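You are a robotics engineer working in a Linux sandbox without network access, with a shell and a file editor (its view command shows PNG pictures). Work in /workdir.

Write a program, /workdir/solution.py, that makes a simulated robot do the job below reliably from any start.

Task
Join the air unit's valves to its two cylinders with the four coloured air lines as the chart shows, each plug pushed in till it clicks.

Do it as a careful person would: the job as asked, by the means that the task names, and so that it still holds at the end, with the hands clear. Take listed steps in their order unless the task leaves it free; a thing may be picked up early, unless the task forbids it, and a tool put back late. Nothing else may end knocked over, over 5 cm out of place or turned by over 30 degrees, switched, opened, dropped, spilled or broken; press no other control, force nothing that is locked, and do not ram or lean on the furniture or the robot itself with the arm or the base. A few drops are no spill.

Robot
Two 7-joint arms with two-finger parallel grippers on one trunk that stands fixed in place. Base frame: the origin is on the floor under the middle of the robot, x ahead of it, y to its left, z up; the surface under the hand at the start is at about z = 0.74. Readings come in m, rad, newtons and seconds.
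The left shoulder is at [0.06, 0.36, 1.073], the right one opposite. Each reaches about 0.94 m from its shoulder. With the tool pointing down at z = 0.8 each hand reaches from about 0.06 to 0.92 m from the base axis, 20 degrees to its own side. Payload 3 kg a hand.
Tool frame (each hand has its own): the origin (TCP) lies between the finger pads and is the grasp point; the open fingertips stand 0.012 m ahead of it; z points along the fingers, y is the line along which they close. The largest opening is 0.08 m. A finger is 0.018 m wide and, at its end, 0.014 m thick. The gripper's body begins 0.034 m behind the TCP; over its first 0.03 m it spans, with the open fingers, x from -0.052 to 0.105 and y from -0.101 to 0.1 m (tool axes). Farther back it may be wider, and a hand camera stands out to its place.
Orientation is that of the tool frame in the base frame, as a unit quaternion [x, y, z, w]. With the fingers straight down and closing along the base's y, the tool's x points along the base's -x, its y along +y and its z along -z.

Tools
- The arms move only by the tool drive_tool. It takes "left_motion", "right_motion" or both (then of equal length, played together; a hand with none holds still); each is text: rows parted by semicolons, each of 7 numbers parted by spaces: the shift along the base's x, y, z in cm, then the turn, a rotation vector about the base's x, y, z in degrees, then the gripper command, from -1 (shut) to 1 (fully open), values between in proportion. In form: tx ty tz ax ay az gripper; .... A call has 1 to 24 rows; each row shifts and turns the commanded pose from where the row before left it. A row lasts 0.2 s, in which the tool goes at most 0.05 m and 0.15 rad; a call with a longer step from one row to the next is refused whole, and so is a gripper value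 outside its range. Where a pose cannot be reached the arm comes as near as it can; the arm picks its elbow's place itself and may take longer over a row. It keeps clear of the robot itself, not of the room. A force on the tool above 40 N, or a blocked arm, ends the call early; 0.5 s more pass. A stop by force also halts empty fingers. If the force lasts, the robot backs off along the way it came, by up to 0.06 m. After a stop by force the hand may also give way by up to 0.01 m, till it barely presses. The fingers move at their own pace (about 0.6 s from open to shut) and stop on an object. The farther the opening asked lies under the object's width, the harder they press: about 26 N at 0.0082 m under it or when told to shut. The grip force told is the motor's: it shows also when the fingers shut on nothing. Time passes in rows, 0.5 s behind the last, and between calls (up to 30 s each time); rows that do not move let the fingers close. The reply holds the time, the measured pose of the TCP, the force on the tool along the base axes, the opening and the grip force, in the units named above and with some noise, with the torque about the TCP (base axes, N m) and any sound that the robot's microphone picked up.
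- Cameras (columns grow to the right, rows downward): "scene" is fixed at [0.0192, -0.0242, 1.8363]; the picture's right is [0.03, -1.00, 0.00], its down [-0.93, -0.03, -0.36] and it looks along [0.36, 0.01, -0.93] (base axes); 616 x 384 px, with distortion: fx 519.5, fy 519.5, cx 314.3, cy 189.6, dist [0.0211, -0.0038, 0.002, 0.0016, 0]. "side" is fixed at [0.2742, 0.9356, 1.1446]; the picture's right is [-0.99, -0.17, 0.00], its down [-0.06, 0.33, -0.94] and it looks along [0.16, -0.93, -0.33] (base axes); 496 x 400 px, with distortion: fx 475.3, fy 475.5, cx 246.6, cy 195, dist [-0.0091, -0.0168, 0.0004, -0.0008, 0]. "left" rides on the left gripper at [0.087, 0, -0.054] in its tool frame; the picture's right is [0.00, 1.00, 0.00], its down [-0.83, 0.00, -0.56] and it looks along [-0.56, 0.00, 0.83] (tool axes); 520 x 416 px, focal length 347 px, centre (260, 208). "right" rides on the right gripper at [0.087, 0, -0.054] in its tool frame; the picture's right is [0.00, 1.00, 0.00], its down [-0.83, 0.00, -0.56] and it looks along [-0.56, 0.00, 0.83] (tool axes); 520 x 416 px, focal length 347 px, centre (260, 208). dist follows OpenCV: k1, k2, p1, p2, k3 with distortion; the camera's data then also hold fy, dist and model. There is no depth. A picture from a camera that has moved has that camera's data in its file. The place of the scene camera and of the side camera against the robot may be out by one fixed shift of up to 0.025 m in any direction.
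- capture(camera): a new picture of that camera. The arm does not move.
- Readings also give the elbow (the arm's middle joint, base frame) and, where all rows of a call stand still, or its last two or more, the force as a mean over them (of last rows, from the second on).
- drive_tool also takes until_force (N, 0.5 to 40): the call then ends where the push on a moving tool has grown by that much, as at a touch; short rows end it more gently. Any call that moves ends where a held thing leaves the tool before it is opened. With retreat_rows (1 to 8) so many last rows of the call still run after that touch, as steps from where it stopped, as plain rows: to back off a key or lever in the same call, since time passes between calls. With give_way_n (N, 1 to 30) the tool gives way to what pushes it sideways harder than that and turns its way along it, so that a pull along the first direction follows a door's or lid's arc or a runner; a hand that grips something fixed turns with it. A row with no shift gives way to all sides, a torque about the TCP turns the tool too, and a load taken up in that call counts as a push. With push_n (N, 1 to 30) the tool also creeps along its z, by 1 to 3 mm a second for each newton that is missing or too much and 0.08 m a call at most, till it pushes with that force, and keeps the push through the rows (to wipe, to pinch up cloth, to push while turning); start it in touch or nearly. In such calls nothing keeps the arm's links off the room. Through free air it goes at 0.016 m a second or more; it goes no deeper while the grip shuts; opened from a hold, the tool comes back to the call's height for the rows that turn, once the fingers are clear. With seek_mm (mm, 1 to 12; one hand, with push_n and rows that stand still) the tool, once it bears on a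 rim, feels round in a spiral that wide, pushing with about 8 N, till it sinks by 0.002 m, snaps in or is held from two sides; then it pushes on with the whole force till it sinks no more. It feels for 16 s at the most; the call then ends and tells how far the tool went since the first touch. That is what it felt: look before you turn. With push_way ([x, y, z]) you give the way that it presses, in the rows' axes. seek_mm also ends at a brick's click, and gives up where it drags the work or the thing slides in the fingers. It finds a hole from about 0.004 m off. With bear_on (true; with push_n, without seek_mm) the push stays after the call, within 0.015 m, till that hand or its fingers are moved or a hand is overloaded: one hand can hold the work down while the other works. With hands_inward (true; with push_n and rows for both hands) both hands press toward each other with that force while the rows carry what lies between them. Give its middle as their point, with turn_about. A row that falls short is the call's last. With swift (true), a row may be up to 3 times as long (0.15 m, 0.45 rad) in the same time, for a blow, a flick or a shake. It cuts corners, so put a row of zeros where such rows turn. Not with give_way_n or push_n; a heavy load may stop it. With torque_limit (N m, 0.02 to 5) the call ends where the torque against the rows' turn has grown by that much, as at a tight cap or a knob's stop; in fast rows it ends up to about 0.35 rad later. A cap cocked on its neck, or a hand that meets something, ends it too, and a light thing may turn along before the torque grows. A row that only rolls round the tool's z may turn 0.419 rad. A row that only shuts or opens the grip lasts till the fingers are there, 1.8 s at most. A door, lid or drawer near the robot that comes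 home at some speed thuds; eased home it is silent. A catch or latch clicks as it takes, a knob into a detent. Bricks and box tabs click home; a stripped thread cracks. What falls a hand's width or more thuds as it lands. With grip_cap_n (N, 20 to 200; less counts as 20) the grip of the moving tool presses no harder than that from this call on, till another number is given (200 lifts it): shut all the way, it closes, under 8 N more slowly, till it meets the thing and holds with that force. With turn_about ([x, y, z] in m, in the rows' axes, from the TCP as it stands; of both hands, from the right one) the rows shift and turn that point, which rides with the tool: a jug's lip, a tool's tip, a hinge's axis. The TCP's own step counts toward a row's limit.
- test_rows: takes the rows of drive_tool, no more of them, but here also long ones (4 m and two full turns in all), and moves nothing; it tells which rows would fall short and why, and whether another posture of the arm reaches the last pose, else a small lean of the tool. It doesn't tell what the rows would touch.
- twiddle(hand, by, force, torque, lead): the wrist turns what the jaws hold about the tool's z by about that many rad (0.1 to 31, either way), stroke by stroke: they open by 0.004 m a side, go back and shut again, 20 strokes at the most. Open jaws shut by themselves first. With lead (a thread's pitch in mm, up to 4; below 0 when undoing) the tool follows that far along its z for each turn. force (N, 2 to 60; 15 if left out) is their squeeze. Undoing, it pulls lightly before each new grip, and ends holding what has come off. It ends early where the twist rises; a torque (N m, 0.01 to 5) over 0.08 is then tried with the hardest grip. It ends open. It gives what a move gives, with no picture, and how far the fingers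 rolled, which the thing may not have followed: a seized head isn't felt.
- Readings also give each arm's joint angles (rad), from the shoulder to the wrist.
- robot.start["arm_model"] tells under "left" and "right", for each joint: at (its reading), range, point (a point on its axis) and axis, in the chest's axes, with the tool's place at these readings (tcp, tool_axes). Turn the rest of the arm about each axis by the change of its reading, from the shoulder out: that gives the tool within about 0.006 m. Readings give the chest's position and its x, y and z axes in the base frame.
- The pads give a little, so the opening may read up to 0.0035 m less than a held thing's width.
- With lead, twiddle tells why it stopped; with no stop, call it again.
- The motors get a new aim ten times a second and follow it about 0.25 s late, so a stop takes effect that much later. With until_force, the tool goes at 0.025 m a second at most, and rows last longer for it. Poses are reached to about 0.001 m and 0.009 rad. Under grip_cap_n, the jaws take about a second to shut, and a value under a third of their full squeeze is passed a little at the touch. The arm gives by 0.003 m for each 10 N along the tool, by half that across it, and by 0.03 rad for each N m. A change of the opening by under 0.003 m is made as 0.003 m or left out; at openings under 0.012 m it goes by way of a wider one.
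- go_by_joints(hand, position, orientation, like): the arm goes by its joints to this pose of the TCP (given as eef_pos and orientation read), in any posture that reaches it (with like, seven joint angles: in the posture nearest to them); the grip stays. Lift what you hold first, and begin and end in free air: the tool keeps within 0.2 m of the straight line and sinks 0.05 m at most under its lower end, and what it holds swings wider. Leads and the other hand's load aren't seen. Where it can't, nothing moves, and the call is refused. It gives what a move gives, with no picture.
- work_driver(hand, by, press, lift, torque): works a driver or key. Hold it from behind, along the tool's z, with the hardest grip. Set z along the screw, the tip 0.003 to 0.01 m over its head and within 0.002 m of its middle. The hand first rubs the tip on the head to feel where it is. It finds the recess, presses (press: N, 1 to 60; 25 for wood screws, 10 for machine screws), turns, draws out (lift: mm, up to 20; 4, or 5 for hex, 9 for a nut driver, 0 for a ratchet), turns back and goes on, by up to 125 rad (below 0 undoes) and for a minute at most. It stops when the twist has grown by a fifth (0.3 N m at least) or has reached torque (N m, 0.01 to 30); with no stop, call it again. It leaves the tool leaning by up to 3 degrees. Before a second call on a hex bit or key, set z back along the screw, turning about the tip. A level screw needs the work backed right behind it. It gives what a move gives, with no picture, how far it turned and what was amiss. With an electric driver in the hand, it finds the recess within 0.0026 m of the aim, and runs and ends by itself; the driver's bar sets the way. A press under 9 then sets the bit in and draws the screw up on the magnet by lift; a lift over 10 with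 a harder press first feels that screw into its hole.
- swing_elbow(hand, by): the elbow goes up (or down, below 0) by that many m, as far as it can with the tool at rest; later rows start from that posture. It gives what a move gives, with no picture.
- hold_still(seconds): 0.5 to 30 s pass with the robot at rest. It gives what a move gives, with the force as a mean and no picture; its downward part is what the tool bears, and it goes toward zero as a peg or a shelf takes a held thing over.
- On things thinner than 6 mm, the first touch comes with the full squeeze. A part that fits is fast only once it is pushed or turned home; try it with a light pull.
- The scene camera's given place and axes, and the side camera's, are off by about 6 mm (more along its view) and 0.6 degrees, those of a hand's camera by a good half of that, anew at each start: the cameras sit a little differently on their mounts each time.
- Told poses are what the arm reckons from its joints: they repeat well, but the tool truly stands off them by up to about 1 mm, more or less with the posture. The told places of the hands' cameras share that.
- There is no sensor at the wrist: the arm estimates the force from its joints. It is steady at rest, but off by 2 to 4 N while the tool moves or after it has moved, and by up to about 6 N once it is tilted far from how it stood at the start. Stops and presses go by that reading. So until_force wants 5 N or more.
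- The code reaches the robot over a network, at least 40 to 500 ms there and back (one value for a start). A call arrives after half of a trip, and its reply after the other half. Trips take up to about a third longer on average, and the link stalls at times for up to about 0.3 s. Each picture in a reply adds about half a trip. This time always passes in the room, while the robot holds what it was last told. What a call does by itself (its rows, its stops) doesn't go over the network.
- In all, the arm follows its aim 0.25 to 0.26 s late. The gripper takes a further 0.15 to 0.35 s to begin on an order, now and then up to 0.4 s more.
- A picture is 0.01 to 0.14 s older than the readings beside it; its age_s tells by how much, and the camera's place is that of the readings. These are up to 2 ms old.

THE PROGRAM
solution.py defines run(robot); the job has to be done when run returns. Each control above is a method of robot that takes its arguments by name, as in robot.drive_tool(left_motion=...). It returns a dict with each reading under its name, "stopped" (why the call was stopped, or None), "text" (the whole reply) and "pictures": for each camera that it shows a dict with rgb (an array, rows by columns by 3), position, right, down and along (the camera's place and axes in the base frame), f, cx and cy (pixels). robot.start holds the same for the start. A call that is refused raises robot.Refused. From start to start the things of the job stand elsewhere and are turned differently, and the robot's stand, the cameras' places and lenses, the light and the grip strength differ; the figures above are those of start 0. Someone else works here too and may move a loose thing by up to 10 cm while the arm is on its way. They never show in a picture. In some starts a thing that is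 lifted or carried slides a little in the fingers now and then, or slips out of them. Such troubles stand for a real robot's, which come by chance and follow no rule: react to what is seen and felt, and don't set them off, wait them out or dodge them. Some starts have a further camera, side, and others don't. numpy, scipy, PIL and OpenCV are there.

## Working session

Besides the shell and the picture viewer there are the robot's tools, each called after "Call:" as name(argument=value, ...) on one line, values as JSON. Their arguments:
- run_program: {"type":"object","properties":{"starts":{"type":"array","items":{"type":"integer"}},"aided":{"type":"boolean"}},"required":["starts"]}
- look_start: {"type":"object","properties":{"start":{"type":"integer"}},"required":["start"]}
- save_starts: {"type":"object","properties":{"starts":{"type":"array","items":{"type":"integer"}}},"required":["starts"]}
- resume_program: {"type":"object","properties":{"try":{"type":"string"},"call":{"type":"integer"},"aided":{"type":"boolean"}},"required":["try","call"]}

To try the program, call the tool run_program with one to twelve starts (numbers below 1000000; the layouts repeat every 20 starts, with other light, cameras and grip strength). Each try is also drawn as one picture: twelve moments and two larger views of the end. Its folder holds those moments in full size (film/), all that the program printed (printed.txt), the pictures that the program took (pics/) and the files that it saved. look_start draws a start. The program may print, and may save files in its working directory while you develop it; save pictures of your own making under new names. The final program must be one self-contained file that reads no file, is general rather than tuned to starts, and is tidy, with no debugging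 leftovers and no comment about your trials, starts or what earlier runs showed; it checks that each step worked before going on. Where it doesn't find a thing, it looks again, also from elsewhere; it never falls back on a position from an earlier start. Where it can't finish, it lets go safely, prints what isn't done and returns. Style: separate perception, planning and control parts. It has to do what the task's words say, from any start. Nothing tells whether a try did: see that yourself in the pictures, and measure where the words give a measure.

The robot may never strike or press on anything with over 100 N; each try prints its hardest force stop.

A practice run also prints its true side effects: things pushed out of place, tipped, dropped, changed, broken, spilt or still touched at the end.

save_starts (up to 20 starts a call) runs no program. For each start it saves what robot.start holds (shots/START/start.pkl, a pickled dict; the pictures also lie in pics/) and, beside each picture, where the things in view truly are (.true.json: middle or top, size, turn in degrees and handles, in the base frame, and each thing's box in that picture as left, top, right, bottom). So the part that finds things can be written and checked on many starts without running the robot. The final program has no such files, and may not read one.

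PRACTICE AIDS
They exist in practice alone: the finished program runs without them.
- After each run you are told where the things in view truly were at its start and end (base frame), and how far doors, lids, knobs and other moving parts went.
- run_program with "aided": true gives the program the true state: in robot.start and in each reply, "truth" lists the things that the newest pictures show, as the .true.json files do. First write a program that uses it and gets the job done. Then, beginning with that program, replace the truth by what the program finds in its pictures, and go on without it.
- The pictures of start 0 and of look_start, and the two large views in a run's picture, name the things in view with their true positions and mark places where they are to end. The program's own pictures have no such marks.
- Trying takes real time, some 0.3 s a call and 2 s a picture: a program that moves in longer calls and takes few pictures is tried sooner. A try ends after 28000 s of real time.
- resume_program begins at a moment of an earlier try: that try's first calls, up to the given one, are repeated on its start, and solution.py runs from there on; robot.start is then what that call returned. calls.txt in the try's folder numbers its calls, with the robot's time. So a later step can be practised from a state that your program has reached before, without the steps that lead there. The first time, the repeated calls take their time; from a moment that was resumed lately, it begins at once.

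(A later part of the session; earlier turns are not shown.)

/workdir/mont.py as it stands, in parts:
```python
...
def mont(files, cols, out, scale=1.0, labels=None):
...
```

```bash
cd /workdir && cat src/1_see.py
```

```text
# ======================================================================================
# Perception
# ======================================================================================

def white_balanced(rgb):
    """The picture scaled so that its prevailing colour, that of the grey table, is neutral."""
    image = rgb.astype(np.float32) + 4
    pixels = image[::4, ::4].reshape(-1, 3)
    pixels = pixels[(pixels.max(1) < 245) & (pixels.min(1) > 45)]
    if len(pixels) < 200:
        return image / 255
    shares = pixels / pixels.mean(1, keepdims=True)
    off = np.abs(shares - np.median(shares, axis=0)).max(1)
    cast = np.median(shares[off <= max(0.08, np.median(off))], axis=0)
    return image / cast / 255


def sample(image, pixels):
    return map_coordinates(image, [pixels[..., 1], pixels[..., 0]], order=1, mode="nearest")


def ramp(value, low, high):
    return np.clip((value - low) / (high - low), 0, 1)


class View:
    """A picture of a hand's camera. mount_error: that camera's true shift in tool axes, and its roll."""

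    def __init__(self, picture, tool, opening, mount_error):
        self.tool, self.opening = tool, opening
        self.position = np.array(picture["position"]) + tool.axes @ mount_error[:3]
        roll = Rotation.from_euler("z", mount_error[3]).as_matrix()
        self.axes = roll @ np.array([picture["right"], picture["down"], picture["along"]])
        self.focal, self.middle = picture["f"], np.array([picture["cx"], picture["cy"]], float)
        self.rgb = white_balanced(picture["rgb"])
        self.grey = self.rgb.mean(2)
        self.hsv = cv2.cvtColor(self.rgb, cv2.COLOR_RGB2HSV)
        self.clear = self._not_fingers()
        self._tints = {}

    def project(self, points):
        seen = (np.asarray(points) - self.position) @ self.axes.T
        return self.middle + self.focal * seen[..., :2] / np.maximum(seen[..., 2:], 1e-3)

    def rays(self, pixels):
        flat = (np.asarray(pixels, float) - self.middle) / self.focal
        return flat @ self.axes[:2] + self.axes[2]

    def at_height(self, pixels, height):
        rays = self.rays(pixels)
        return self.position + rays * (height - self.position[2]) / np.minimum(rays[..., 2:], -1e-3)

    def shows(self, points):
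        return sample(self.clear, self.project(points)) > 0.99

    def pixels_per_metre(self, point):
        return self.focal / max((point - self.position) @ self.axes[2], 1e-3)

    def tint(self, colour):
        """How surely each pixel has that colour, from 0 to 1."""
        if colour not in self._tints:
            hue, saturation, value = cv2.split(self.hsv)
            off = np.abs((hue - HUES[colour] + 180) % 360 - 180)
            width = {"red": 18, "yellow": 13, "green": 35, "blue": 22}[colour]
            tint = ramp(off, width + 4, width - 4) * ramp(saturation, 0.25, 0.55) * ramp(value, 0.07, 0.13)
            self._tints[colour] = tint.astype(np.float32)
        return self._tints[colour]

    def _not_fingers(self):
        clear = np.zeros(self.grey.shape, np.float32)
        clear[1:-1, 1:-1] = 1
        tip = grid([-0.0095, 0.0095], [0.0, 0.016], [-0.006, 0.0125])
        link = np.vstack([grid([-0.0105, 0.0105], [0.007, 0.018], [-0.005]),
                          grid([-0.012, 0.012], [0.016, 0.032], [-0.034])])
        for side in (-1, 1):
            for part in (tip, link):
                corners = self.tool.to_base((part + [0, self.opening / 2, 0]) * [1, side, 1])
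                cv2.fillConvexPoly(clear, cv2.convexHull(np.rint(self.project(corners)).astype(np.int32)), 0)
        return clear


def blobs(mask):
    """Middles and areas of the patches of a mask."""
    _, _, stats, middles = cv2.connectedComponentsWithStats(mask.astype(np.uint8))
    return middles[1:], stats[1:, cv2.CC_STAT_AREA]


# ---- The hand camera's own place ------------------------------------------------------

def pad_outline(opening):
    """Points on the edges of both dark finger pads in tool axes, each with a point just outside."""
    edges_mm = (((8.55, 2.0, 10.3), (8.55, 8.0, 10.3), (0, 0, 1), 8),
                ((8.55, 9.5, 10.0), (8.55, 9.6, -3.0), (0, 1, 0), 12),
                ((6.5, 7.9, -5.6), (-7.0, 7.9, -5.6), (0, 1, 0), 10),
                ((-8.55, 1.5, -5.1), (-8.55, 7.0, -5.1), (-1, 0, 0), 6))
    rows = [(point, np.subtract(end, start), outward)
            for start, end, outward, count in edges_mm for point in np.linspace(start, end, count)]
    points, along, outward = (np.array(column) / 1000 for column in zip(*rows))
    points += [0, opening / 2, 0]
    return tuple(np.vstack([part, part * [1, -1, 1]]) for part in (points, along, outward))


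def pad_edges(view):
    """The pads' outline in the base frame, and its outward normals in the picture."""
    local, along, outward = pad_outline(view.opening)
    points = view.tool.to_base(local)
    told = view.project(points)
    normals = (view.project(view.tool.to_base(local + 0.01 * along)) - told)[:, ::-1] * [1, -1]
    normals /= np.linalg.norm(normals, axis=1, keepdims=True)
    sides = np.sign(((view.project(view.tool.to_base(local + outward)) - told) * normals).sum(1))
    return points, normals * sides[:, None]


def find_mount_error(views):
    """A hand camera's shift and roll off its told place, from the pads in uncorrected views, or None."""
    outlines = [(view, *pad_edges(view)) for view in views]

    def seen(view, points, error):
        pixels = view.project(points - (error[..., :3] @ view.tool.axes.T)[..., None, :])
        return pixels + error[..., None, 3:] * (pixels - view.middle)[..., ::-1] * [-1, 1]

    def contrast(image, pixels, across):
        return sample(image, pixels + across) - sample(image, pixels - across)

    sideways = np.arange(-0.012, 0.0121, 0.0007)
    shifts = grid(sideways, sideways, np.arange(-0.02, 0.0201, 0.002)) @ views[0].axes @ views[0].tool.axes
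    errors = np.pad(shifts, ((0, 0), (0, 1)))
    scores = 0
    for view, points, normals in outlines:
        soft = cv2.GaussianBlur(np.sqrt(view.grey), (0, 0), 1.8)
        scores = scores + np.clip(contrast(soft, seen(view, points, errors), normals), -0.06, 0.06).mean(1)
    error = errors[np.argmax(scores)]
    for reach in (5.0, 2.0):
        edges = []
        for view, points, normals in outlines:
            trials = seen(view, points, error) + np.linspace(-reach, reach, 41)[:, None, None] * normals
            steps = contrast(cv2.GaussianBlur(view.grey, (0, 0), 0.7), trials, 0.6 * normals)
            pixels = trials[steps.argmax(0), np.arange(len(points))]
            found = (steps.max(0) > 0.016) & (pixels[:, 1] < len(view.grey) - 3)
            edges.append((view, points[found], normals[found], pixels[found]))
        if sum(len(edge[1]) for edge in edges) < 20 * len(views):
            return None
        fit = least_squares(lambda e: np.concatenate([((seen(view, points, e) - pixels) * normals).sum(1)
                                                      for view, points, normals, pixels in edges]),
                            error, loss="soft_l1", f_scale=0.5, x_scale=1e-3)
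        error = fit.x
    return error if np.median(np.abs(fit.fun)) < 1.3 else None


# ---- The air unit ---------------------------------------------------------------------

def match_row(points, offsets, tolerance):
    """Lays a row of marks with these leftward offsets on points in a plane.

    Returns (score, middle, heading, index of the nearest point per mark) of the best fit, or None.
    """
    best = None
    gaps = offsets[:, None] - offsets[None, :]
    for left, right in grid(np.arange(len(points)), np.arange(len(points))):
        step = points[left] - points[right]
        length = np.linalg.norm(step)
        if step[1] <= 0.7 * length:
            continue
        for a, b in np.argwhere((np.abs(gaps - length) < tolerance) & (gaps > 0.04)):
            middle = (points[left] + points[right] - (offsets[a] + offsets[b]) * step / length) / 2
            misses = np.linalg.norm((middle + np.outer(offsets, step / length))[:, None] - points, axis=2)
            score = np.clip(1 - (misses.min(1) / tolerance) ** 2, 0, 1).sum()
            if best is None or score > best[0]:
                best = (score, middle, np.arctan2(-step[0], step[1]), misses.argmin(1))
    return best


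def port_rings(view):
    """Pixels of the blue patches that have a port ring's size and lie beside brass."""
    middles, areas = blobs(view.tint("blue") * view.clear > 0.4)
    brass = maximum_filter(view.tint("yellow"), 13)
    scales = np.array([view.pixels_per_metre(p) for p in view.at_height(middles, NOMINAL_TABLE + PORT_HEIGHT)])
    areas = areas / np.maximum(scales, 1) ** 2
    return middles[(areas > 15e-6) & (areas < 300e-6) & (sample(brass, middles) > 0.3)]


def find_unit(views):
    """The unit's rough place from its row of blue port rings, or None."""
    rings = [port_rings(view) for view in views]
    best = None
    for table in NOMINAL_TABLE + np.arange(-0.08, 0.081, 0.004):
        points = np.vstack([view.at_height(pixels, table + PORT_HEIGHT + 0.002) for view, pixels in zip(views, rings)])
        match = match_row(points[:, :2], PORT_OFFSETS, 0.006)
        if match and (best is None or match[0] > best[0]):
            best = (*match[:3], table)
    if best is None or best[0] < 5.2:
        return None
    _, middle, heading, table = best
    return Unit(upright_pose([*middle, table], heading))


def find_port_hole(view, unit, index, reach):
    """The pixel of an empty port's hole, sought within reach of where the unit has it, or None."""
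    step, half = 0.00025, 26
    port = unit.port(index)
    span = np.arange(-half - round(reach / step), half + round(reach / step) + 1) * step
    face = port + span[None, :, None] * unit.frame.axes[:, 1] + span[:, None, None] * UP
    pixels = view.project(face)
    patch = np.dstack([sample(np.ascontiguousarray(view.rgb[..., c]), pixels) for c in range(3)])
    radius = np.hypot(*np.meshgrid(*[np.arange(-half, half + 1) * step] * 2))
    shades = np.array([[0.16, 0.16, 0.17], [0.45, 0.46, 0.5], [0.1, 0.3, 0.55]], np.float32)
    model = shades[np.digitize(radius, [0.0031, 0.0039])]
    sight = (port - view.position) / np.linalg.norm(port - view.position)
    blur = 0.9 / view.pixels_per_metre(port) / step
    model = cv2.GaussianBlur(model, (0, 0), blur, sigmaY=blur / max(np.hypot(*sight[:2]), 0.3))
    scores = cv2.matchTemplate(patch, model, cv2.TM_CCOEFF_NORMED, mask=(radius <= 0.0062).astype(np.float32))
    scores = np.where(np.abs(scores) <= 1, scores, 0)
    row, column = np.unravel_index(scores.argmax(), scores.shape)
    ring = pixels[row:row + 2 * half + 1, column:column + 2 * half + 1][(radius > 0.0048) & (radius < 0.006)]
    if scores.max() < 0.6 or sample(view.clear, ring).min() < 0.99 or sample(view.tint("blue"), ring).mean() < 0.5:
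        return None
    return pixels[row + half, column + half]


def refine_unit(unit, views, reach):
    """Fits the unit to the port holes in close views. Returns it with the ports that agree."""
    holes = [(view, index, find_port_hole(view, unit, index, reach))
             for view in views for index in range(len(PORT_OFFSETS)) if view.shows([unit.port(index)])[0]]
    holes = [hole for hole in holes if hole[2] is not None]

    def moved(change):
        return Unit(upright_pose(unit.frame.position + change[:3], unit.heading + change[3]))

    def misses(change):
        placed = moved(change)
        return np.ravel([view.project(placed.port(index)) - pixel for view, index, pixel in holes])

    if not holes:
        return unit, []
    spread = np.array([1, 1, 1, 5]) * reach / 2
    fit = least_squares(lambda change: np.r_[misses(change), 0.5 * change / spread], np.zeros(4),
                        loss="soft_l1", x_scale=spread)
    errors = np.linalg.norm(misses(fit.x).reshape(-1, 2), axis=1)
    return moved(fit.x), [index for (_, index, _), error in zip(holes, errors) if error < 2.5]


# ---- The chart ------------------------------------------------------------------------

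def read_chart(view, table):
    """The chart's place and its four connections, from the colours of its port dots, or None."""
    points, colours = [], []
    for colour in HUES:
        depth = cv2.distanceTransform((view.tint(colour) * view.clear > 0.3).astype(np.uint8), cv2.DIST_L2, 5)
        depth = cv2.GaussianBlur(depth, (0, 0), 1.0)
        for pixel in blobs((depth == maximum_filter(depth, 13)) & (depth > 1.8))[0]:
            point = view.at_height(pixel, table + CHART_DOT_HEIGHT)
            if 0.0032 < sample(depth, pixel[None])[0] / view.pixels_per_metre(point) < 0.008:
                points.append(point[:2])
                colours.append(colour)
    match = match_row(np.reshape(points, (-1, 2)), CHART_DOTS, 0.007)
    if match is None or match[0] < 7.05:
        return None
    _, middle, heading, dots = match
    lines = {}
    for colour in HUES:
        ports = [port for port, dot in enumerate(dots) if colours[dot] == colour]
        if len(ports) != 2 or (ports[0] in VALVE_PORTS) == (ports[1] in VALVE_PORTS):
            return None
        lines[colour] = tuple(sorted(ports, key=lambda port: port not in VALVE_PORTS))
    return Chart(upright_pose([*middle, table], heading), lines)


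# ---- The plugs ------------------------------------------------------------------------

def plug_frame(plug):
    side = direction(plug.heading + np.pi / 2)
    return Pose(plug.centre, np.column_stack([plug.axis, side, np.cross(plug.axis, side)]))


def plug_part_points(part):
    start, end, radius = part
    angles = np.linspace(0, 2 * np.pi, 20, endpoint=False)
    return np.array([[x, radius * np.cos(a), radius * np.sin(a)] for x in (start, end) for a in angles])


class PlugPicture:
    """The piece of a view around a plug, against which drawings of that plug are compared."""
    ZOOM = 3
    TUBE = (-0.023, PLUG_SLEEVE[0], 0.002)
    PARTS = [(plug_part_points(part), (part[0] + part[1]) / 2, coloured)
             for part, coloured in ((TUBE, 1), (PLUG_SLEEVE, 0), (PLUG_BODY, 1), (PLUG_NUT, 0))]

    def __init__(self, view, plug, between_fingers=False):
        self.view = view
        self.scale = min(1.0, 1600 / view.pixels_per_metre(plug.centre))
        self.size = int(0.064 * view.pixels_per_metre(plug.centre) * self.scale)
        self.corner = view.project(plug.centre) - self.size / 2 / self.scale
        pixels = self.corner + grid(*[np.arange(self.size)] * 2).reshape(self.size, self.size, 2)[..., ::-1] / self.scale
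        self.tint = sample(view.tint(plug.colour), pixels)
        self.clear = pixels[..., 1] < len(view.grey) - 1 if between_fingers else sample(view.clear, pixels)

    def drawing(self, plug):
        """How much of each pixel the plug's coloured parts would cover."""
        frame = plug_frame(plug)
        camera_along = frame.to_local(self.view.position)[0]
        canvas = np.zeros((self.size * self.ZOOM,) * 2, np.uint8)
        for points, _, coloured in sorted(self.PARTS, key=lambda part: -abs(part[1] - camera_along)):
            pixels = ((self.view.project(frame.to_base(points)) - self.corner) * self.scale + 0.5) * self.ZOOM - 0.5
            hull = cv2.convexHull(np.rint(np.clip(pixels, -1e4, 1e4) * 16).astype(np.int32))
            cv2.fillConvexPoly(canvas, hull, 255 * coloured, cv2.LINE_AA, 4)
        return cv2.resize(canvas, (self.size,) * 2, interpolation=cv2.INTER_AREA).astype(np.float32) / 255

    def likeness(self, plug):
        """Overlap of drawing and picture near the plug: 1 where they are the same, 0 where they don't meet."""
        drawn = self.drawing(plug)
        near = np.minimum(4 * cv2.blur(drawn, (self.size // 14 * 2 + 1,) * 2), 1) * self.clear
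        return (np.minimum(drawn, self.tint) * near).sum() / ((np.maximum(drawn, self.tint) * near).sum() + 1)


def fit_plug(plug, picture, freedoms):
    """The plug moved to where it best matches the picture, and its likeness there.

    Each freedom is a typical step: the shift of the centre, then the change of heading and of pitch.
    """
    freedoms = np.array(freedoms)

    def moved(amounts):
        change = amounts @ freedoms
        return Plug(plug.colour, plug.centre + change[:3], wrapped(plug.heading + change[3]), plug.pitch + change[4])

    def unlikeness(amounts):
        return -picture.likeness(moved(amounts))

    amounts = np.zeros(len(freedoms))
    for size in (1.0, -0.4):
        simplex = amounts + size * np.vstack([np.zeros(len(freedoms)), np.eye(len(freedoms))])
        fit = minimize(unlikeness, amounts, method="Nelder-Mead",
                       options={"initial_simplex": simplex, "xatol": 0.05, "fatol": 1e-3})
        amounts = fit.x
    return moved(amounts), -fit.fun


def tail_evidence(view, plug):
    """How clearly a black sleeve and then a thin tube follow behind the plug's body, from 0 to 1."""
    frame = plug_frame(plug)
    sleeve = view.project(frame.to_base(grid(np.linspace(-0.017, -0.011, 7), [-0.001, 0, 0.001], [0.001])))
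    body = view.project(frame.to_base(grid([-0.005, 0, 0.005], [-0.002, 0.002], [0.004])))
    value = np.ascontiguousarray(view.hsv[..., 2])
    dark = ramp(np.percentile(sample(value, sleeve), 15) / max(np.median(sample(value, body)), 0.05), 0.9, 0.6)
    behind = view.project(frame.to_base(grid(np.linspace(-0.036, -0.02, 5), np.linspace(-0.01, 0.01, 21), [0.0])))
    tube = ramp(sample(view.tint(plug.colour), behind).reshape(5, -1).max(1), 0.1, 0.5).mean()
    return (dark + tube) / 2


def hidden_by_chart(view, chart, point):
    outline = view.project(chart.frame.to_base(CHART_SHEET)).astype(np.float32)
    behind = (chart.frame.to_local(point) - CHART_SHEET[0])[0] > 0
    return behind and cv2.pointPolygonTest(outline, tuple(map(float, view.project(point))), False) >= 0


def find_plugs(view, colour, height, chart):
    """The plugs of that colour whose axes lie at about that height, the likeliest first."""
    depth = cv2.distanceTransform((view.tint(colour) * view.clear > 0.5).astype(np.uint8), cv2.DIST_L2, 5)
    depth = cv2.GaussianBlur(depth, (0, 0), 1.0)
    lying_flat = [[0.002, 0, 0, 0, 0], [0, 0.002, 0, 0, 0], [0, 0, 0, 0.2, 0]]
    found = []
    for pixel in blobs((depth == maximum_filter(depth, 7)) & (depth > 2.0))[0]:
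        centre = view.at_height(pixel, height)
        radius = sample(depth, pixel[None])[0] / view.pixels_per_metre(centre)
        if not 0.004 < radius < 0.011 or np.linalg.norm(centre - view.position) > 0.8:
            continue
        if hidden_by_chart(view, chart, centre) or any(np.linalg.norm(centre - p.centre) < 0.009 for _, p in found):
            continue
        guesses = [Plug(colour, centre, heading) for heading in np.linspace(-np.pi, np.pi, 24, endpoint=False)]
        picture = PlugPicture(view, guesses[0])
        guess = max(guesses, key=lambda g: picture.likeness(g) + 0.15 * tail_evidence(view, g))
        if picture.likeness(guess) < 0.45:
            continue
        fits = [fit_plug(g, picture, lying_flat) for g in (guess, replace(guess, heading=guess.heading + np.pi))]
        plug, likeness = max(fits, key=lambda fit: fit[1] + 0.3 * tail_evidence(view, fit[0]))
        evidence = tail_evidence(view, plug)
        whole = view.shows(plug.centre + np.outer([-0.02, 0.012], plug.axis)).all()
        if whole and likeness > 0.65 and evidence > 0.6:
            found.append((likeness + 0.3 * evidence, plug))
    return [plug for _, plug in sorted(found, key=lambda item: -item[0])]


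def find_held_plug(view, expected):
    """The plug between the fingers, which can have slid or tipped only along the pads; None if it isn't there."""
    forward = direction(expected.heading)
    freedoms = [[*0.002 * forward, 0, 0], [*0.002 * UP, 0, 0], [0, 0, 0, 0, 0.12],
                [*0.0005 * direction(expected.heading + np.pi / 2), 0, 0]]
    guesses = [replace(expected, centre=expected.centre + shift * forward) for shift in np.arange(-0.012, 0.0121, 0.003)]
    picture = PlugPicture(view, expected, between_fingers=True)
    plug, likeness = fit_plug(max(guesses, key=picture.likeness), picture, freedoms)
    return plug if likeness > 0.6 else None


def plug_in_port(unit, port, colour, gap=0.0):
    forward = direction(unit.heading)
    return Plug(colour, unit.port(port) - (PLUG_NUT[1] + gap) * forward, unit.heading)


def find_port_gap(view, unit, port, colour):
    """How far the plug of that colour in that port stands out from fully home; None if none is seen there."""
    home = plug_in_port(unit, port, colour)
    if not view.shows([home.centre])[0]:
        return None
    picture = PlugPicture(view, home)
    guess = max((plug_in_port(unit, port, colour, gap) for gap in np.arange(0, 0.0121, 0.003)), key=picture.likeness)
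    freedoms = [[*0.002 * direction(unit.heading + turn), 0, 0] for turn in (0, np.pi / 2)]
    plug, likeness = fit_plug(guess, picture, freedoms)
    along, across, _ = plug_frame(home).to_local(plug.centre)
    return -along if likeness > 0.55 and abs(across) < 0.005 and -0.014 < along < 0.006 else None


# ---- The tubes ------------------------------------------------------------------------

def trace_tube(view, plug, table):
    """Follows the tube from a lying plug. Returns points along it and how far it has turned to the left."""
    step, bends = 0.007, np.radians(np.arange(-40, 41, 4))
    turns, tint = grid(bends, bends[::2]), view.tint(plug.colour) * view.clear
    point, heading = plug.centre + PLUG_SLEEVE[0] * plug.axis, plug.heading + np.pi
    points = [point]
    while len(points) * step < TUBE_LENGTH:
        headings = heading + turns[:, :1] + turns[:, 1:] * np.repeat([0, 1, 2], 2)
        ahead = point + np.cumsum(step / 2 * np.stack([np.cos(headings), np.sin(headings), 0 * headings], -1), axis=1)
        ahead[..., 2] = max(table + 0.002, point[2] - 0.001)
        tints = sample(tint, view.project(ahead)).mean(1)
        best = np.argmax(tints - 0.25 * turns[:, 0] ** 2 - 0.15 * np.diff(turns)[:, 0] ** 2)
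        if tints[best] < 0.1:
            break
        point, heading = ahead[best, 1], headings[best, 1]
        points.append(point)
    return np.array(points), heading - plug.heading - np.pi


def lies_under(view, colour, points, other_colour, other_points):
    """Whether the other line is seen on top where the two cross."""
    own, other = (np.linspace(p[:-1], p[1:], 5, endpoint=False).reshape(-1, 3) for p in (points, other_points))
    if not len(own) or not len(other):
        return False
    crossing = view.project(own[np.linalg.norm(own[:, None, :2] - other[:, :2], axis=2).min(1) < 0.0025])
    lead = sample(view.tint(other_colour), crossing) - sample(view.tint(colour), crossing)
    return len(lead) > 0 and lead.max() > 0.3 and lead.mean() > 0


def litter(view, points, plug):
    """The share of these points of the table where some line lies, apart from that plug."""
    pixels = view.project(points)
    body = view.project(plug_frame(plug).to_base(1.2 * plug_part_points(PLUG_BODY)))
    hidden = cv2.fillConvexPoly(np.zeros_like(view.clear), cv2.convexHull(np.rint(body).astype(np.int32)), 1)
    tints = np.max([sample(view.tint(colour), pixels) for colour in HUES], axis=0)
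    return float(np.mean(tints * sample(view.clear, pixels) * (1 - sample(hidden, pixels))))
```

```bash
cd /workdir && cat expB.py && cat dev.py && cat show.py && cat mont.py && ls runs
```

```text
import pickle, json
LEAN = np.radians(6)
def run(robot):
    arms = Arms(robot)
    snaps = {h: [(robot.start['pictures'][h], arms.pose(h), arms.opening(h))] for h in HANDS}
    arms.follow({'left': [tool_pose([0.33, 0.30, 1.10], 0)], 'right': [tool_pose([0.33, -0.30, 1.10], 0)]}, settle=1)
    for h in HANDS:
        snaps[h].append(arms.snapshot(h))
        arms.mount_error[h] = find_mount_error([View(*s, np.zeros(4)) for s in snaps[h]])
    views = [View(*snaps[h][-1], arms.mount_error[h]) for h in HANDS]
    unit = find_unit(views)
    unit = Unit(upright_pose([*unit.frame.position[:2], 0.74], 0))
    chart = Chart(upright_pose([2, 0, 0.74], 0), {})
    plugs = {c: [p for v in views for p in find_plugs(v, c, 0.747, chart)] for c in HUES}
    F = unit.frame
    out = dict(unit=F.position.tolist(), plugs={c: [(p.centre.tolist(), p.heading) for p in P] for c, P in plugs.items()}, land=[])
    pickle.dump(out, open('out.pkl', 'wb'))
    opts = []
    for c, h, s, port in (('yellow', 'left', -1, 4), ('blue', 'right', 1, 2)):
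        if len(plugs[c]) >= 2:
            p = max(plugs[c], key=lambda p: -s * p.centre[1])
            q = F.to_local(p.centre); opts.append((abs(q[1]) - min(q[0], 0), c, h, s, port, p))
    _, c, h, s, port, p = max(opts, key=lambda o: o[0])
    o = 'right' if h == 'left' else 'left'
    arms.asked_opening[h] = 0.03
    arms.follow({h: [tool_pose(p.centre + 0.09 * UP, p.heading, LEAN)], o: [tool_pose([0.35, 0.55 * s, 1.1], 0)]}, settle=1)
    p2 = min(find_plugs(arms.look(h), c, 0.747, chart), key=lambda q: np.linalg.norm(q.centre - p.centre))
    g = p2.centre - 0.002 * p2.axis
    arms.go(h, tool_pose(g + 0.03 * UP, p2.heading, LEAN))
    arms.go(h, tool_pose(g + 0.0076 * UP, p2.heading, LEAN), speed=0.04); print(arms.pose(h).position)
    arms.set_opening(h, 0); print('open', arms.opening(h)); arms.look(h)
    def tr(tag):
        r = robot.capture(camera='scene'); T = [t for t in r['truth'] if t['name'] == c + ' tube plug']
        T.sort(key=lambda t: -np.linalg.norm(np.array(t['centre']) - arms.pose(h).position))
        if not T: print(tag, 'none'); return
        t = T[0]; q = F.to_local(t['centre']) - [0, PORT_OFFSETS[port], 0]; a = F.to_local(arms.pose(h).position) - [0, PORT_OFFSETS[port], 0]
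        rec = (tag, (a * [1, s, 1]).round(3).tolist(), (q * [1, s, 1]).round(3).tolist(), round(s * np.degrees(wrapped(np.radians(t['yaw'] + 90)))), t['tilt'], len(T))
        out['land'].append(rec); pickle.dump(out, open('out.pkl', 'wb'))
    def at(x, y, z, hd=0): return tool_pose(F.to_base([x, PORT_OFFSETS[port] + s * y, z]), s * np.radians(hd), LEAN)
    here = arms.pose(h).position
    arms.go(h, tool_pose([here[0], here[1], 1.11], 0, LEAN), speed=0.15)
    s0 = s
    for k in ('g', 'h', 'gx', 'hx', 'ix', 'i'):
        s = -s0 if 'x' in k else s0
        port = 3 if s > 0 else 4
        route = {'g': [at(-0.06, 0.07, 0.31), at(-0.15, 0.05, 0.22), at(-0.15, 0.0, 0.10)],
                 'h': [at(-0.07, 0.21, 0.31), at(-0.14, 0.15, 0.21), at(-0.13, 0.0, 0.09)],
                 'i': [at(-0.07, 0.15, 0.31), at(-0.15, 0.12, 0.21), at(-0.15, 0.0, 0.09)]}[k[0]]
        top = replace(route[0], position=route[0].position + 0.05 * UP)
        if k != 'g':
            here = arms.pose(h).position
            arms.go(h, tool_pose([here[0] - 0.03, here[1], 0.9], 0, LEAN), tool_pose([here[0] - 0.03, here[1], 1.11], 0, LEAN), steady=True)
        arms.go(h, top, speed=0.2, steady=True)
        if k in 'gi': tr('hang')
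        arms.go(h, *route, speed=0.14, steady=True)
        arms.go(h, at(-0.05, 0, 0.07), at(-0.037, 0, 0.05), speed=0.12)
        tr(k)
        if arms.opening(h) < 0.005: print('lost'); break
import glob,pickle,numpy as np
src=''.join(open(f).read() for f in sorted(glob.glob('/workdir/src/[0-3]_*.py')))
exec(compile(src,'src','exec'))
def tool_of(l,h): return Pose(np.array(l[h+'_eef_pos']),Rotation.from_quat(l[h+'_orientation']).as_matrix())
def mkview(p,l,h,e=np.zeros(4)): return View(p,tool_of(l,h),l[h+'_opening'],e)
def survey(s):
    L=pickle.load(open(f'/workdir/runs/007_start{s}/log.pkl','rb'))
    E={}
    for h in HANDS: E[h]=find_mount_error([mkview(r['pictures'][h],l,h) for n,hh,r,l in L if n in('start','B') and hh in (h,None)])
    return E,{(n,h):(mkview(r['pictures'][h],l,h,E[h]),r['truth']) for n,h,r,l in L[1:]}
import sys,glob,os
from mont import *
d=sorted(glob.glob('runs/%03d_*'%int(sys.argv[1])))[0]
a=int(sys.argv[2]) if len(sys.argv)>2 else 1
b=int(sys.argv[3]) if len(sys.argv)>3 else 9999
f=[x for x in sorted(glob.glob(d+'/pics/*.png'),key=lambda x:int(os.path.basename(x).split('_')[0])) if a<=int(os.path.basename(x).split('_')[0])<=b]
cols=int(sys.argv[4]) if len(sys.argv)>4 else 4
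sc=float(sys.argv[5]) if len(sys.argv)>5 else 0.75
mont(f,cols,'v/a.png',sc,[os.path.basename(x)[:-4] for x in f]); print(len(f))
import cv2, numpy as np, sys
def mont(files, cols, out, scale=1.0, labels=None):
    ims=[cv2.imread(f) if isinstance(f,str) else f for f in files]
    ims=[i for i in ims if i is not None]
    h=max(i.shape[0] for i in ims); w=max(i.shape[1] for i in ims)
    rows=(len(ims)+cols-1)//cols
    M=np.zeros((rows*h,cols*w,3),np.uint8)
    for k,i in enumerate(ims):
        r,c=divmod(k,cols); M[r*h:r*h+i.shape[0],c*w:c*w+i.shape[1]]=i
        if labels: cv2.putText(M,str(labels[k]),(c*w+4,r*h+18),0,0.6,(0,255,255),2)
    if scale!=1: M=cv2.resize(M,None,fx=scale,fy=scale,interpolation=cv2.INTER_CUBIC if scale>1 else cv2.INTER_AREA)
    cv2.imwrite(out,M)
002_start8
003_start0
004_start0
005_start0
006_start0
007_start20
007_start21
007_start22
007_start23
007_start24
007_start25
007_start26
007_start27
007_start28
007_start29
007_start30
007_start31
008_start32
008_start33
008_start34
008_start35
008_start36
008_start37
008_start38
008_start39
009_start41
009_start47
009_start49
009_start50
009_start51
009_start57
```

View /workdir/start0/pics/000_scene.png

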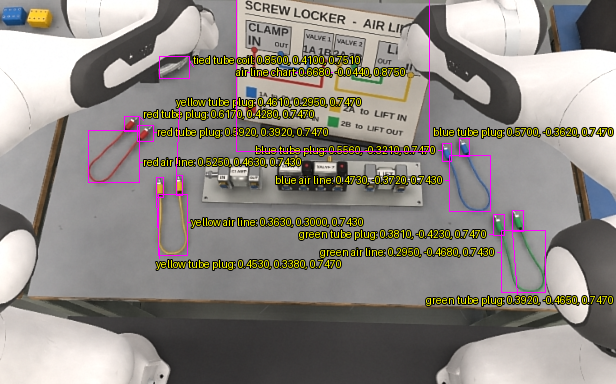

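```bash
cd /workdir && python3 - <<'E'
import json,numpy as np
T=json.load(open('v/truth.json')); U=json.load(open('v/units.json'))
print(type(T), list(T.keys())[:3] if isinstance(T,dict) else len(T))
k=list(T.keys())[0]; print(json.dumps(T[k])[:1500]); print(U)
E
ls runs/006_start0 runs/006_start0/pics; cat runs/006_start0/printed.txt | head -60; ls v
```

```text
<class 'dict'> ['0', '1', '2']
[{"name": "blue air line", "centre": [0.473, -0.372, 0.743], "corners": [[0.43, -0.409, 0.742], [0.55, -0.369, 0.747], [0.536, -0.328, 0.747], [0.419, -0.365, 0.742]], "top_z": 0.747}, {"name": "blue tube plug", "centre": [0.556, -0.321, 0.747], "size": [0.016, 0.014, 0.047], "yaw": -71.0, "tilt": 90, "foot_top_z": [0.74, 0.754]}, {"name": "blue tube plug", "centre": [0.57, -0.362, 0.747], "size": [0.016, 0.014, 0.047], "yaw": -71.0, "tilt": 90, "foot_top_z": [0.74, 0.754]}, {"name": "red air line", "centre": [0.525, 0.463, 0.743], "corners": [[0.574, 0.404, 0.747], [0.599, 0.44, 0.747], [0.494, 0.511, 0.742], [0.466, 0.48, 0.742]], "top_z": 0.747, "box": [407, 0, 517, 80]}, {"name": "red tube plug", "centre": [0.617, 0.428, 0.747], "size": [0.016, 0.014, 0.047], "yaw": -124.0, "tilt": 90, "foot_top_z": [0.74, 0.754], "box": [402, 78, 440, 118]}, {"name": "red tube plug", "centre": [0.592, 0.392, 0.747], "size": [0.016, 0.014, 0.047], "yaw": -124.0, "tilt": 90, "foot_top_z": [0.74, 0.754], "box": [373, 52, 410, 95]}, {"name": "yellow air line", "centre": [0.363, 0.3, 0.743], "corners": [[0.314, 0.269, 0.742], [0.44, 0.291, 0.747], [0.432, 0.335, 0.747], [0.304, 0.309, 0.742]], "top_z": 0.747}, {"name": "yellow tube plug", "centre": [0.453, 0.338, 0.747], "size": [0.016, 0.014, 0.047], "yaw": -80.0, "tilt": 90, "foot_top_z": [0.74, 0.754]}, {"name": "yellow tube plug", "centre": [0.461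, 0.295, 0.747], "size": [0.016, 0.014, 0.047], "yaw": -80.0, "tilt": 90, "foot_top_z": [0.74
{'0': [0.4428, -0.0104], '1': [0.4928, -0.0104], '2': [0.4428, -0.1104], '3': [0.5428000000000001, 0.0396], '4': [0.5428000000000001, 0.0396], '5': [0.4428, 0.08960000000000001], '6': [0.5928, 0.0396], '7': [0.5928, 0.08960000000000001], '8': [0.4928, 0.0396], '9': [0.4928, -0.0604], '10': [0.5928, -0.0104], '11': [0.5428000000000001, 0.0396], '12': [0.4428, -0.0604], '13': [0.4928, -0.1104], '14': [0.4428, 0.08960000000000001], '15': [0.4428, -0.1104], '16': [0.4928, 0.08960000000000001], '17': [0.5428000000000001, -0.0604], '18': [0.4428, -0.0604], '19': [0.4928, -0.1104]}
runs/006_start0:
calls.txt
film
film.png
log.pkl
pics
printed.txt
solution.py

runs/006_start0/pics:
000_left.json
000_left.png
000_right.json
000_right.png
000_scene.json
000_scene.png
000_side.json
000_side.png
007_side.json
007_side.png
010_side.json
010_side.png
012_side.json
012_side.png
014_side.json
014_side.png
017_side.json
017_side.png
018_left.json
018_left.png
020_side.json
020_side.png
022_side.json
022_side.png
025_side.json
025_side.png
027_side.json
027_side.png
029_scene.json
029_scene.png
031_scene.json
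031_scene.png
033_scene.json
033_scene.png
035_scene.json
035_scene.png
037_scene.json
037_scene.png
039_scene.json
039_scene.png
040_side.json
040_side.png
move right aim [ 0.4  -0.45  1.  ] at [ 0.3993 -0.4493  0.9996] F [1.4 2.3 1.8] open 0.08 0.1 None [] t 2.0
move left aim [0.4466 0.3369 0.767 ] at [0.4453 0.3362 0.7665] F [-0.2 -0.4  1.8] open 0.0348 0.0 None [] t 4.4
move left aim [0.4466 0.3369 0.7535] at [0.4475 0.3377 0.7538] F [-0.5  0.6  0.9] open 0.0348 0.1 None [] t 5.8
move left aim None at [0.4474 0.3377 0.7537] F [-0.3  0.7  0.8] open 0.0128 25.7 None [] t 7.6
move left aim [0.4466 0.3369 0.86  ] at [0.4465 0.337  0.8604] F [1.  0.8 0.5] open 0.0128 25.7 None [] t 9.4
   TRUTH [([0.452, 0.337, 0.854], -90.0, 90), ([0.463, 0.291, 0.747], -95.0, 90)]
   TRUTH [([0.452, 0.336, 0.854], -90.0, 90), ([0.463, 0.291, 0.747], -95.0, 90)]
move left aim [0.4466 0.3369 0.92  ] at [0.4468 0.3368 0.9204] F [ 0.2 -2.6  0.1] open 0.0128 25.6 None [] t 10.8
   TRUTH [([0.453, 0.337, 0.913], -90.0, 90), ([0.467, 0.286, 0.747], -105.0, 87)]
   TRUTH [([0.453, 0.337, 0.913], -90.0, 90), ([0.468, 0.286, 0.749], -119.0, 78)]
move left aim [0.4466 0.3369 0.98  ] at [0.4465 0.3367 0.9805] F [ 1.  -0.9  1.4] open 0.0128 25.5 None [] t 12.3
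   TRUTH [([0.453, 0.337, 0.974], -90.0, 90), ([0.457, 0.298, 0.751], 137.0, 67)]
   TRUTH [([0.453, 0.337, 0.973], -90.0, 90), ([0.454, 0.301, 0.753], 142.0, 61)]
move left aim [0.4466 0.3369 1.04  ] at [0.4469 0.337  1.0391] F [ 0.1 -1.4  1.7] open 0.0128 25.8 None [] t 13.9
   TRUTH [([0.453, 0.337, 1.032], -90.0, 90), ([0.405, 0.304, 0.762], 123.0, 27)]
   TRUTH [([0.453, 0.337, 1.032], -90.0, 90), ([0.396, 0.307, 0.762], 126.0, 24)]
move left aim [ 0.36 -0.1   1.04] at [ 0.3594 -0.0999  1.0404] F [ 0.9 -0.9  1. ] open 0.013 26.1 None [] t 17.9
   TRUTH [([0.366, -0.099, 1.034], -90.0, 91), ([0.293, -0.069, 0.763], 139.0, 19)]
   TRUTH [([0.366, -0.1, 1.034], -90.0, 91), ([0.293, -0.07, 0.763], 139.0, 20)]
move left aim [ 0.36 -0.1   0.95] at [ 0.3597 -0.099   0.9499] F [ 0.2 -0.6  3.3] open 0.013 26.2 None [] t 20.1
   TRUTH [([0.366, -0.099, 0.943], -90.0, 91), ([0.287, -0.078, 0.756], -177.0, 54)]
   TRUTH [([0.366, -0.099, 0.943], -90.0, 91), ([0.287, -0.078, 0.756], -177.0, 53)]
move left aim [ 0.36 -0.1   0.9 ] at [ 0.36   -0.0999  0.8999] F [0.3 0.2 0.4] open 0.013 26.1 None [] t 21.6
   TRUTH [([0.366, -0.1, 0.893], -90.0, 91), ([0.383, -0.033, 0.748], -65.0, 85)]
   TRUTH [([0.366, -0.1, 0.893], -90.0, 91), ([0.388, -0.034, 0.748], -62.0, 84)]
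move left aim [ 0.36 -0.1   0.85] at [ 0.3596 -0.1004  0.85  ] F [0.8 0.1 2.5] open 0.013 26.3 None [] t 22.9
   TRUTH [([0.366, -0.1, 0.843], -90.0, 91), ([0.369, -0.081, 0.747], -64.0, 87)]
   TRUTH [([0.366, -0.1, 0.843], -90.0, 91), ([0.369, -0.081, 0.747], -64.0, 87)]
move left aim [ 0.36 -0.1   0.79] at [ 0.3606 -0.1     0.7906] F [ 1.9 -0.7  1.9] open 0.013 25.9 None [] t 24.6
   TRUTH [([0.367, -0.1, 0.784], -90.0, 90), ([0.37, -0.082, 0.747], -66.0, 90)]
   TRUTH [([0.367, -0.1, 0.784], -90.0, 90), ([0.37, -0.082, 0.747], -66.0, 90)]
move left aim [ 0.36 -0.05  0.79] at [ 0.3603 -0.0495  0.7896] F [ 0.9 -0.5  0.8] open 0.013 26.1 None [] t 26.0
   TRUTH [([0.366, -0.049, 0.783], -90.0, 91), ([0.371, -0.082, 0.747], -70.0, 90)]
   TRUTH [([0.366, -0.049, 0.783], -90.0, 91), ([0.371, -0.082, 0.747], -70.0, 90)]
move left aim [0.36 0.   0.79] at [ 3.597e-01 -5.000e-04  7.901e-01] F [ 0.9 -0.9  1.3] open 0.013 26.2 None [] t 27.6
   TRUTH [([0.366, 0.0, 0.784], -90.0, 91), ([0.375, -0.082, 0.747], -92.0, 90)]
   TRUTH [([0.366, 0.0, 0.784], -90.0, 91), ([0.375, -0.082, 0.747], -92.0, 90)]
move left aim [0.36 0.05 0.79] at [0.3601 0.0504 0.7903] F [ 0.1 -0.6  2.8] open 0.013 26.4 None [] t 29.0
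   TRUTH [([0.366, 0.05, 0.784], -90.0, 91), ([0.375, -0.081, 0.747], -111.0, 90)]
   TRUTH [([0.366, 0.051, 0.784], -90.0, 91), ([0.375, -0.081, 0.747], -111.0, 90)]
move left aim [0.36 0.1  0.79] at [0.3604 0.0993 0.7897] F [0.  0.1 1.6] open 0.013 25.7 None [] t 30.4
   TRUTH [([0.366, 0.099, 0.783], -90.0, 91), ([0.369, -0.071, 0.747], -130.0, 90)]
   TRUTH [([0.366, 0.1, 0.783], -90.0, 91), ([0.369, -0.071, 0.747], -130.0, 90)]
move left aim [0.36 0.15 0.79] at [0.3593 0.1501 0.7899] F [1.8 0.8 1.4] open 0.013 25.7 None [] t 31.8
   TRUTH [([0.365, 0.15, 0.783], -90.0, 91), ([0.353, -0.034, 0.747], -139.0, 90)]
   TRUTH [([0.365, 0.15, 0.783], -90.0, 91), ([0.353, -0.034, 0.747], -139.0, 90)]
move left aim [0.405 0.15  0.79 ] at [0.4055 0.1507 0.7906] F [ 0.1 -0.5  1.1] open 0.013 26.1 None [] t 33.3
   TRUTH [([0.411, 0.151, 0.784], -90.0, 91), ([0.352, -0.032, 0.747], -145.0, 90)]
   TRUTH [([0.411, 0.151, 0.783], -90.0, 91), ([0.352, -0.032, 0.747], -145.0, 90)]
a.png
b.png
c.png
pad.pkl
tab.txt
truth.json
units.json
```

```bash
cd /workdir && cat > lay.py <<'E'
import json,numpy as np,cv2
from mont import mont
T=json.load(open('v/truth.json')); U=json.load(open('v/units.json'))
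C={'red':(0,0,220),'yellow':(0,190,230),'green':(0,160,0),'blue':(220,80,0)}
ims=[]
for k in map(str,range(20)):
    u=np.array(U[k]); im=np.full((230,400,3),255,np.uint8); S=300
    def px(p): q=np.array(p[:2])-u; return (int(200-q[1]*S),int(140-q[0]*S))
    def rect(a,b,col): cv2.rectangle(im,px(u+a),px(u+b),col,1)
    rect([-0.022,-0.25],[0.088,0.25],(90,90,90)); rect([-0.24,-0.6],[0.5,0.6],(0,0,0))
    for t in T[k]:
        c=t['name'].split()[0]
        if 'tube plug' in t['name']:
            h=np.radians(t['yaw']+90); d=np.array([np.cos(h),np.sin(h)]); p=np.array(t['centre'][:2])
            cv2.line(im,px(p-0.023*d),px(p+0.01*d),C[c],4); cv2.line(im,px(p),px(p+0.03*d),(0,0,0),1)
        elif 'air line' in t['name'] and c in C:
            cv2.polylines(im,[np.array([px(p) for p in t['corners']])],True,C[c],1)
        else:
            cv2.circle(im,px(t['centre']),5,(128,0,128),1); cv2.putText(im,t['name'][:9],px(t['centre']),0,0.3,(0,0,0))
    cv2.putText(im,f"{k} {u.round(2)}",(4,14),0,0.45,(0,0,0))
    ims.append(im)
mont(ims,4,'v/a.png')
print(sorted({t['name'] for k in T for t in T[k]}))
E
python3 lay.py
```

```text
['air line chart', 'blue air line', 'blue tube plug', 'green air line', 'green tube plug', 'levelling foot', 'red air line', 'red tube plug', 'tied tube coil', 'yellow air line', 'yellow tube plug']
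```

View /workdir/v/a.png

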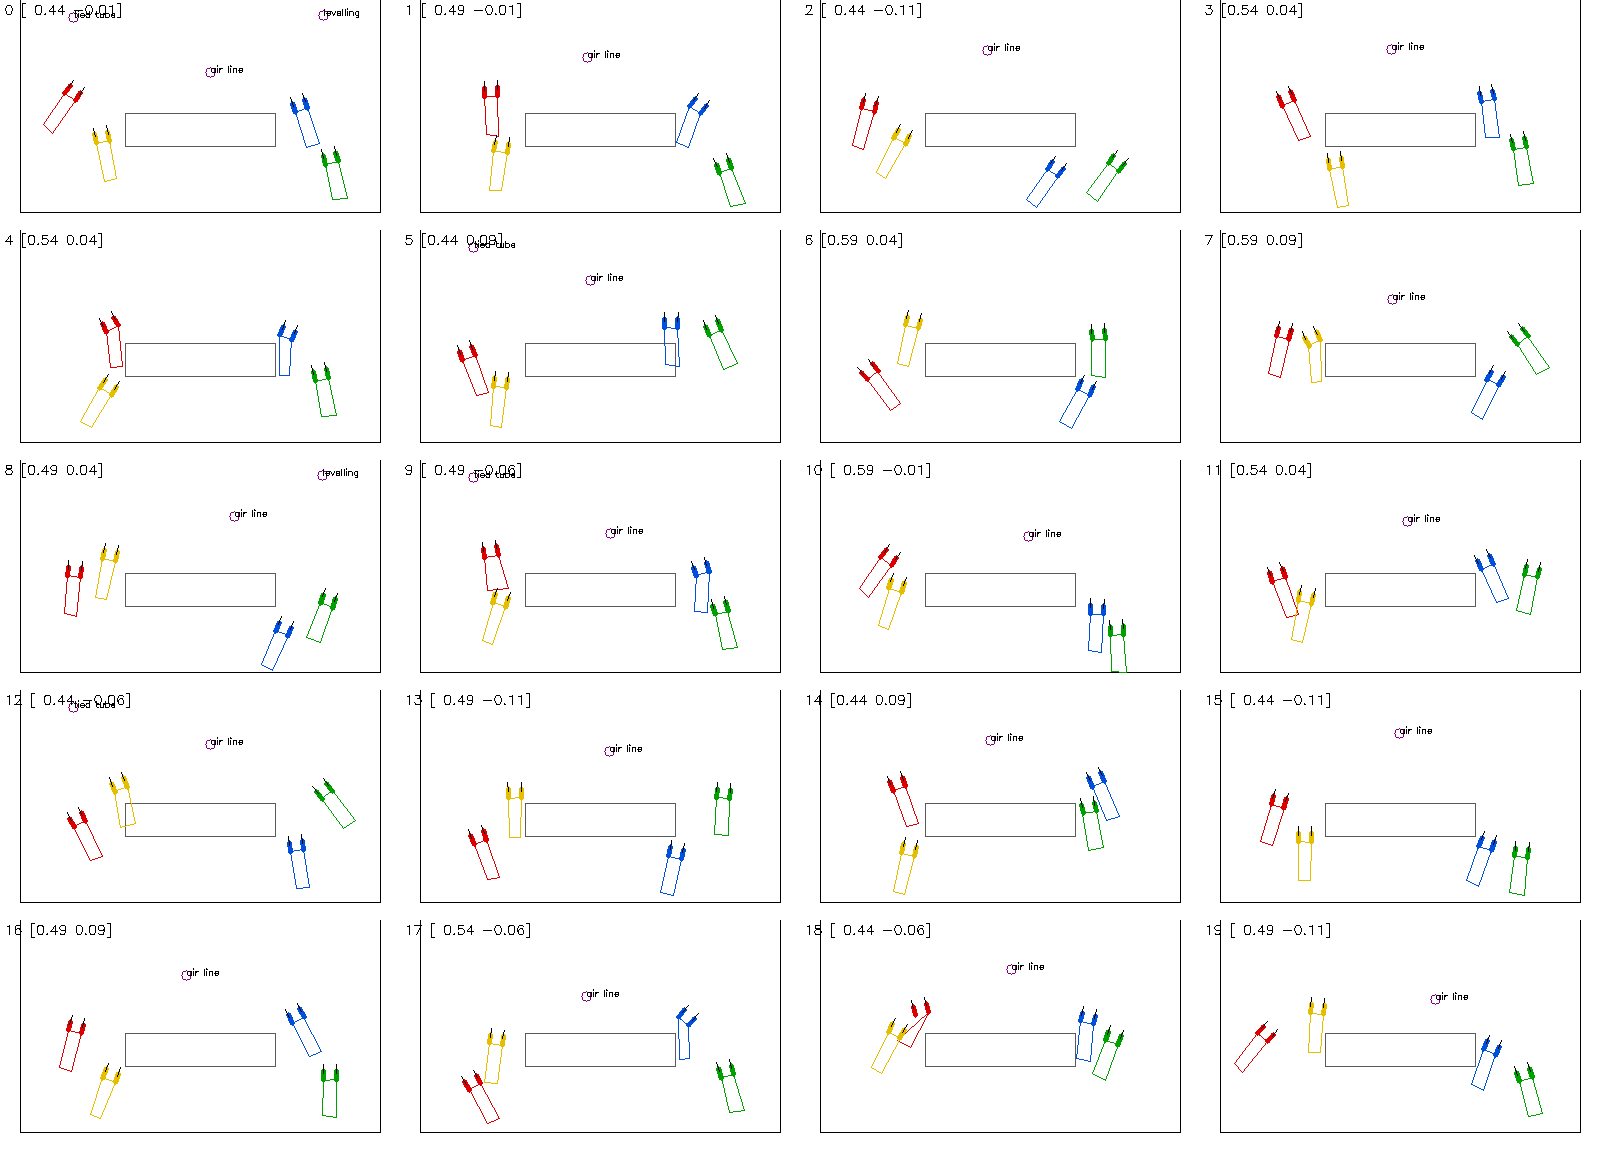

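```bash
cd /workdir && python3 - <<'E'
import pickle,glob,numpy as np
S=pickle.load(open(sorted(glob.glob('shots/*/start.pkl'))[0],'rb'))
print(S.keys())
for h in ('left','right'):
    m=S['arm_model'][h]
    print(h, m if not isinstance(m,dict) else {k:(v if k!='joints' else '') for k,v in m.items()})
    if isinstance(m,dict) and 'joints' in m:
        for j in m['joints']: print(j)
E
grep -h -i -E "snap|stopped|until" runs/00[3-5]*/printed.txt | cut -c1-420 | head -20; head -20 runs/009_start41/calls.txt | cut -c1-200; ls runs/009_start41/pics | head -30
```

```text
dict_keys(['stopped', 'text', 'time', 'left_eef_pos', 'left_orientation', 'left_contact_force', 'left_wrist_torque', 'left_opening', 'left_finger_force', 'left_joint angles', 'left_elbow', 'right_eef_pos', 'right_orientation', 'right_contact_force', 'right_wrist_torque', 'right_opening', 'right_finger_force', 'right_joint angles', 'right_elbow', 'chest position', 'chest axes', 'pictures', 'arm_model'])
left {'at': [0.13823, 0.00035, 0.05463, 2.09928, -0.00052, 1.04249, 0.19216], 'range': [[-2.86234, 2.86234], [-1.72788, 1.72788], [-2.86234, 2.86234], [0.10472, 3.03687], [-2.86234, 2.86234], [-0.57596, 3.12414], [-3.64774, 2.07694]], 'point': [[0.06, 0.36, 0.0], [0.06, 0.36, 0.0], [0.0601, 0.36, 0.316], [0.1411, 0.3442, 0.316], [0.5073, 0.2726, 0.1935], [0.5073, 0.2726, 0.1935], [0.5936, 0.2558, 0.0864]], 'axis': [[0.0, 0.0, -1.0], [0.1378, 0.9905, 0.0], [-0.0003, 0.0, -1.0], [0.1917, 0.9815, 0.0], [-0.8474, 0.1655, 0.5045], [0.192, 0.9814, 0.0004], [0.0005, -0.0005, 1.0]], 'slides': [False, False, False, False, False, False, False], 'tcp': [0.5936, 0.2558, -0.0136], 'tool_axes': [[-1.0, 0.0009, 0.0005], [0.0009, 1.0, 0.0005], [-0.0005, 0.0005, -1.0]]}
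right {'at': [0.1035, -0.0178, 0.0843, 2.16578, 0.00087, 0.99658, 0.18937], 'range': [[-2.86234, 2.86234], [-1.72788, 1.72788], [-2.86234, 2.86234], [0.10472, 3.03687], [-2.86234, 2.86234], [-0.57596, 3.12414], [-3.64774, 2.07694]], 'point': [[0.06, -0.36, 0.0], [0.06, -0.36, 0.0], [0.0544, -0.3606, 0.316], [0.1355, -0.3452, 0.3174], [0.4959, -0.2769, 0.177], [0.4959, -0.2769, 0.177], [0.582, -0.2607, 0.0697]], 'axis': [[0.0, 0.0, 1.0], [-0.1032, 0.9947, 0.0], [-0.0176, -0.0018, 0.9998], [-0.1866, 0.9824, -0.0015], [0.8234, 0.1556, -0.5458], [-0.1862, 0.9825, -0.0008], [-0.0029, -0.0014, -1.0]], 'slides': [False, False, False, False, False, False, False], 'tcp': [0.5817, -0.2609, -0.0303], 'tool_axes': [[-1.0, 0.0021, 0.0029], [0.0021, 1.0, -0.0014], [-0.0029, -0.0014, -1.0]]}
dict_keys(['stopped', 'text', 'time', 'left_eef_pos', 'left_orientation', 'left_contact_force', 'left_wrist_torque', 'left_opening', 'left_finger_force', 'left_joint angles', 'left_elbow', 'right_eef_pos', 'right_orientation', 'right_contact_force', 'right_wrist_torque', 'right_opening', 'right_finger_force', 'right_joint angles', 'right_elbow', "right joints allow a turn about the tool's z of", 'chest position', 'ch
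dict_keys(['stopped', 'text', 'taken', 'truth', 'pictures'])
move left aim [0.4546 0.2939 0.754 ] at [0.4545 0.2945 0.7606] F [0.9 0.3 2. ] open 0.0348 0.0 stopped in row 2 (left hand): the force on the tool passed its limit at 40 N (the readings are from after the stop); the commanded pose is now the measured one [] t 7.0
stopped in row 3 (left hand): the force on the tool passed its limit at 40 N (the readings are from after the stop); the commanded pose is now the measured one
move left aim [ 0.4287 -0.029   0.784 ] at [ 0.4114 -0.0291  0.7832] F [-1.3  0.2  2. ] open 0.0128 26.5 stopped in row 7 (left hand): the force on the tool changed by as much as was asked; the commanded pose now lies on the row's line, as far along as the tool got [] t 33.6
stopped in row 7 (left hand): the force on the tool changed by as much as was asked; the commanded pose now lies on the row's line, as far along as the tool got
heard: snap
stopped in row 3 (left hand): it sank and bears again, or is held from two sides; the commanded pose is now the measured one
1 2.4 s drive_tool
2 2.5 s capture
3 3.4 s capture
4 7.0 s drive_tool
5 7.1 s capture
6 8.3 s drive_tool
7 9.5 s drive_tool
8 11.1 s drive_tool
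9 11.2 s capture
10 14.3 s drive_tool
11 18.2 s drive_tool
12 18.3 s capture
13 22.1 s drive_tool
14 23.9 s drive_tool
15 24.0 s capture
16 27.1 s drive_tool
17 29.7 s drive_tool
18 33.9 s drive_tool
19 35.5 s drive_tool
20 35.6 s capture
000_left.json
000_left.png
000_right.json
000_right.png
000_scene.json
000_scene.png
000_side.json
000_side.png
002_left.json
002_left.png
003_right.json
003_right.png
006_left.json
006_left.png
010_left.json
010_left.png
014_scene.json
014_scene.png
018_scene.json
018_scene.png
025_scene.json
025_scene.png
032_scene.json
032_scene.png
039_scene.json
039_scene.png
046_scene.json
046_scene.png
050_scene.json
050_scene.png
```

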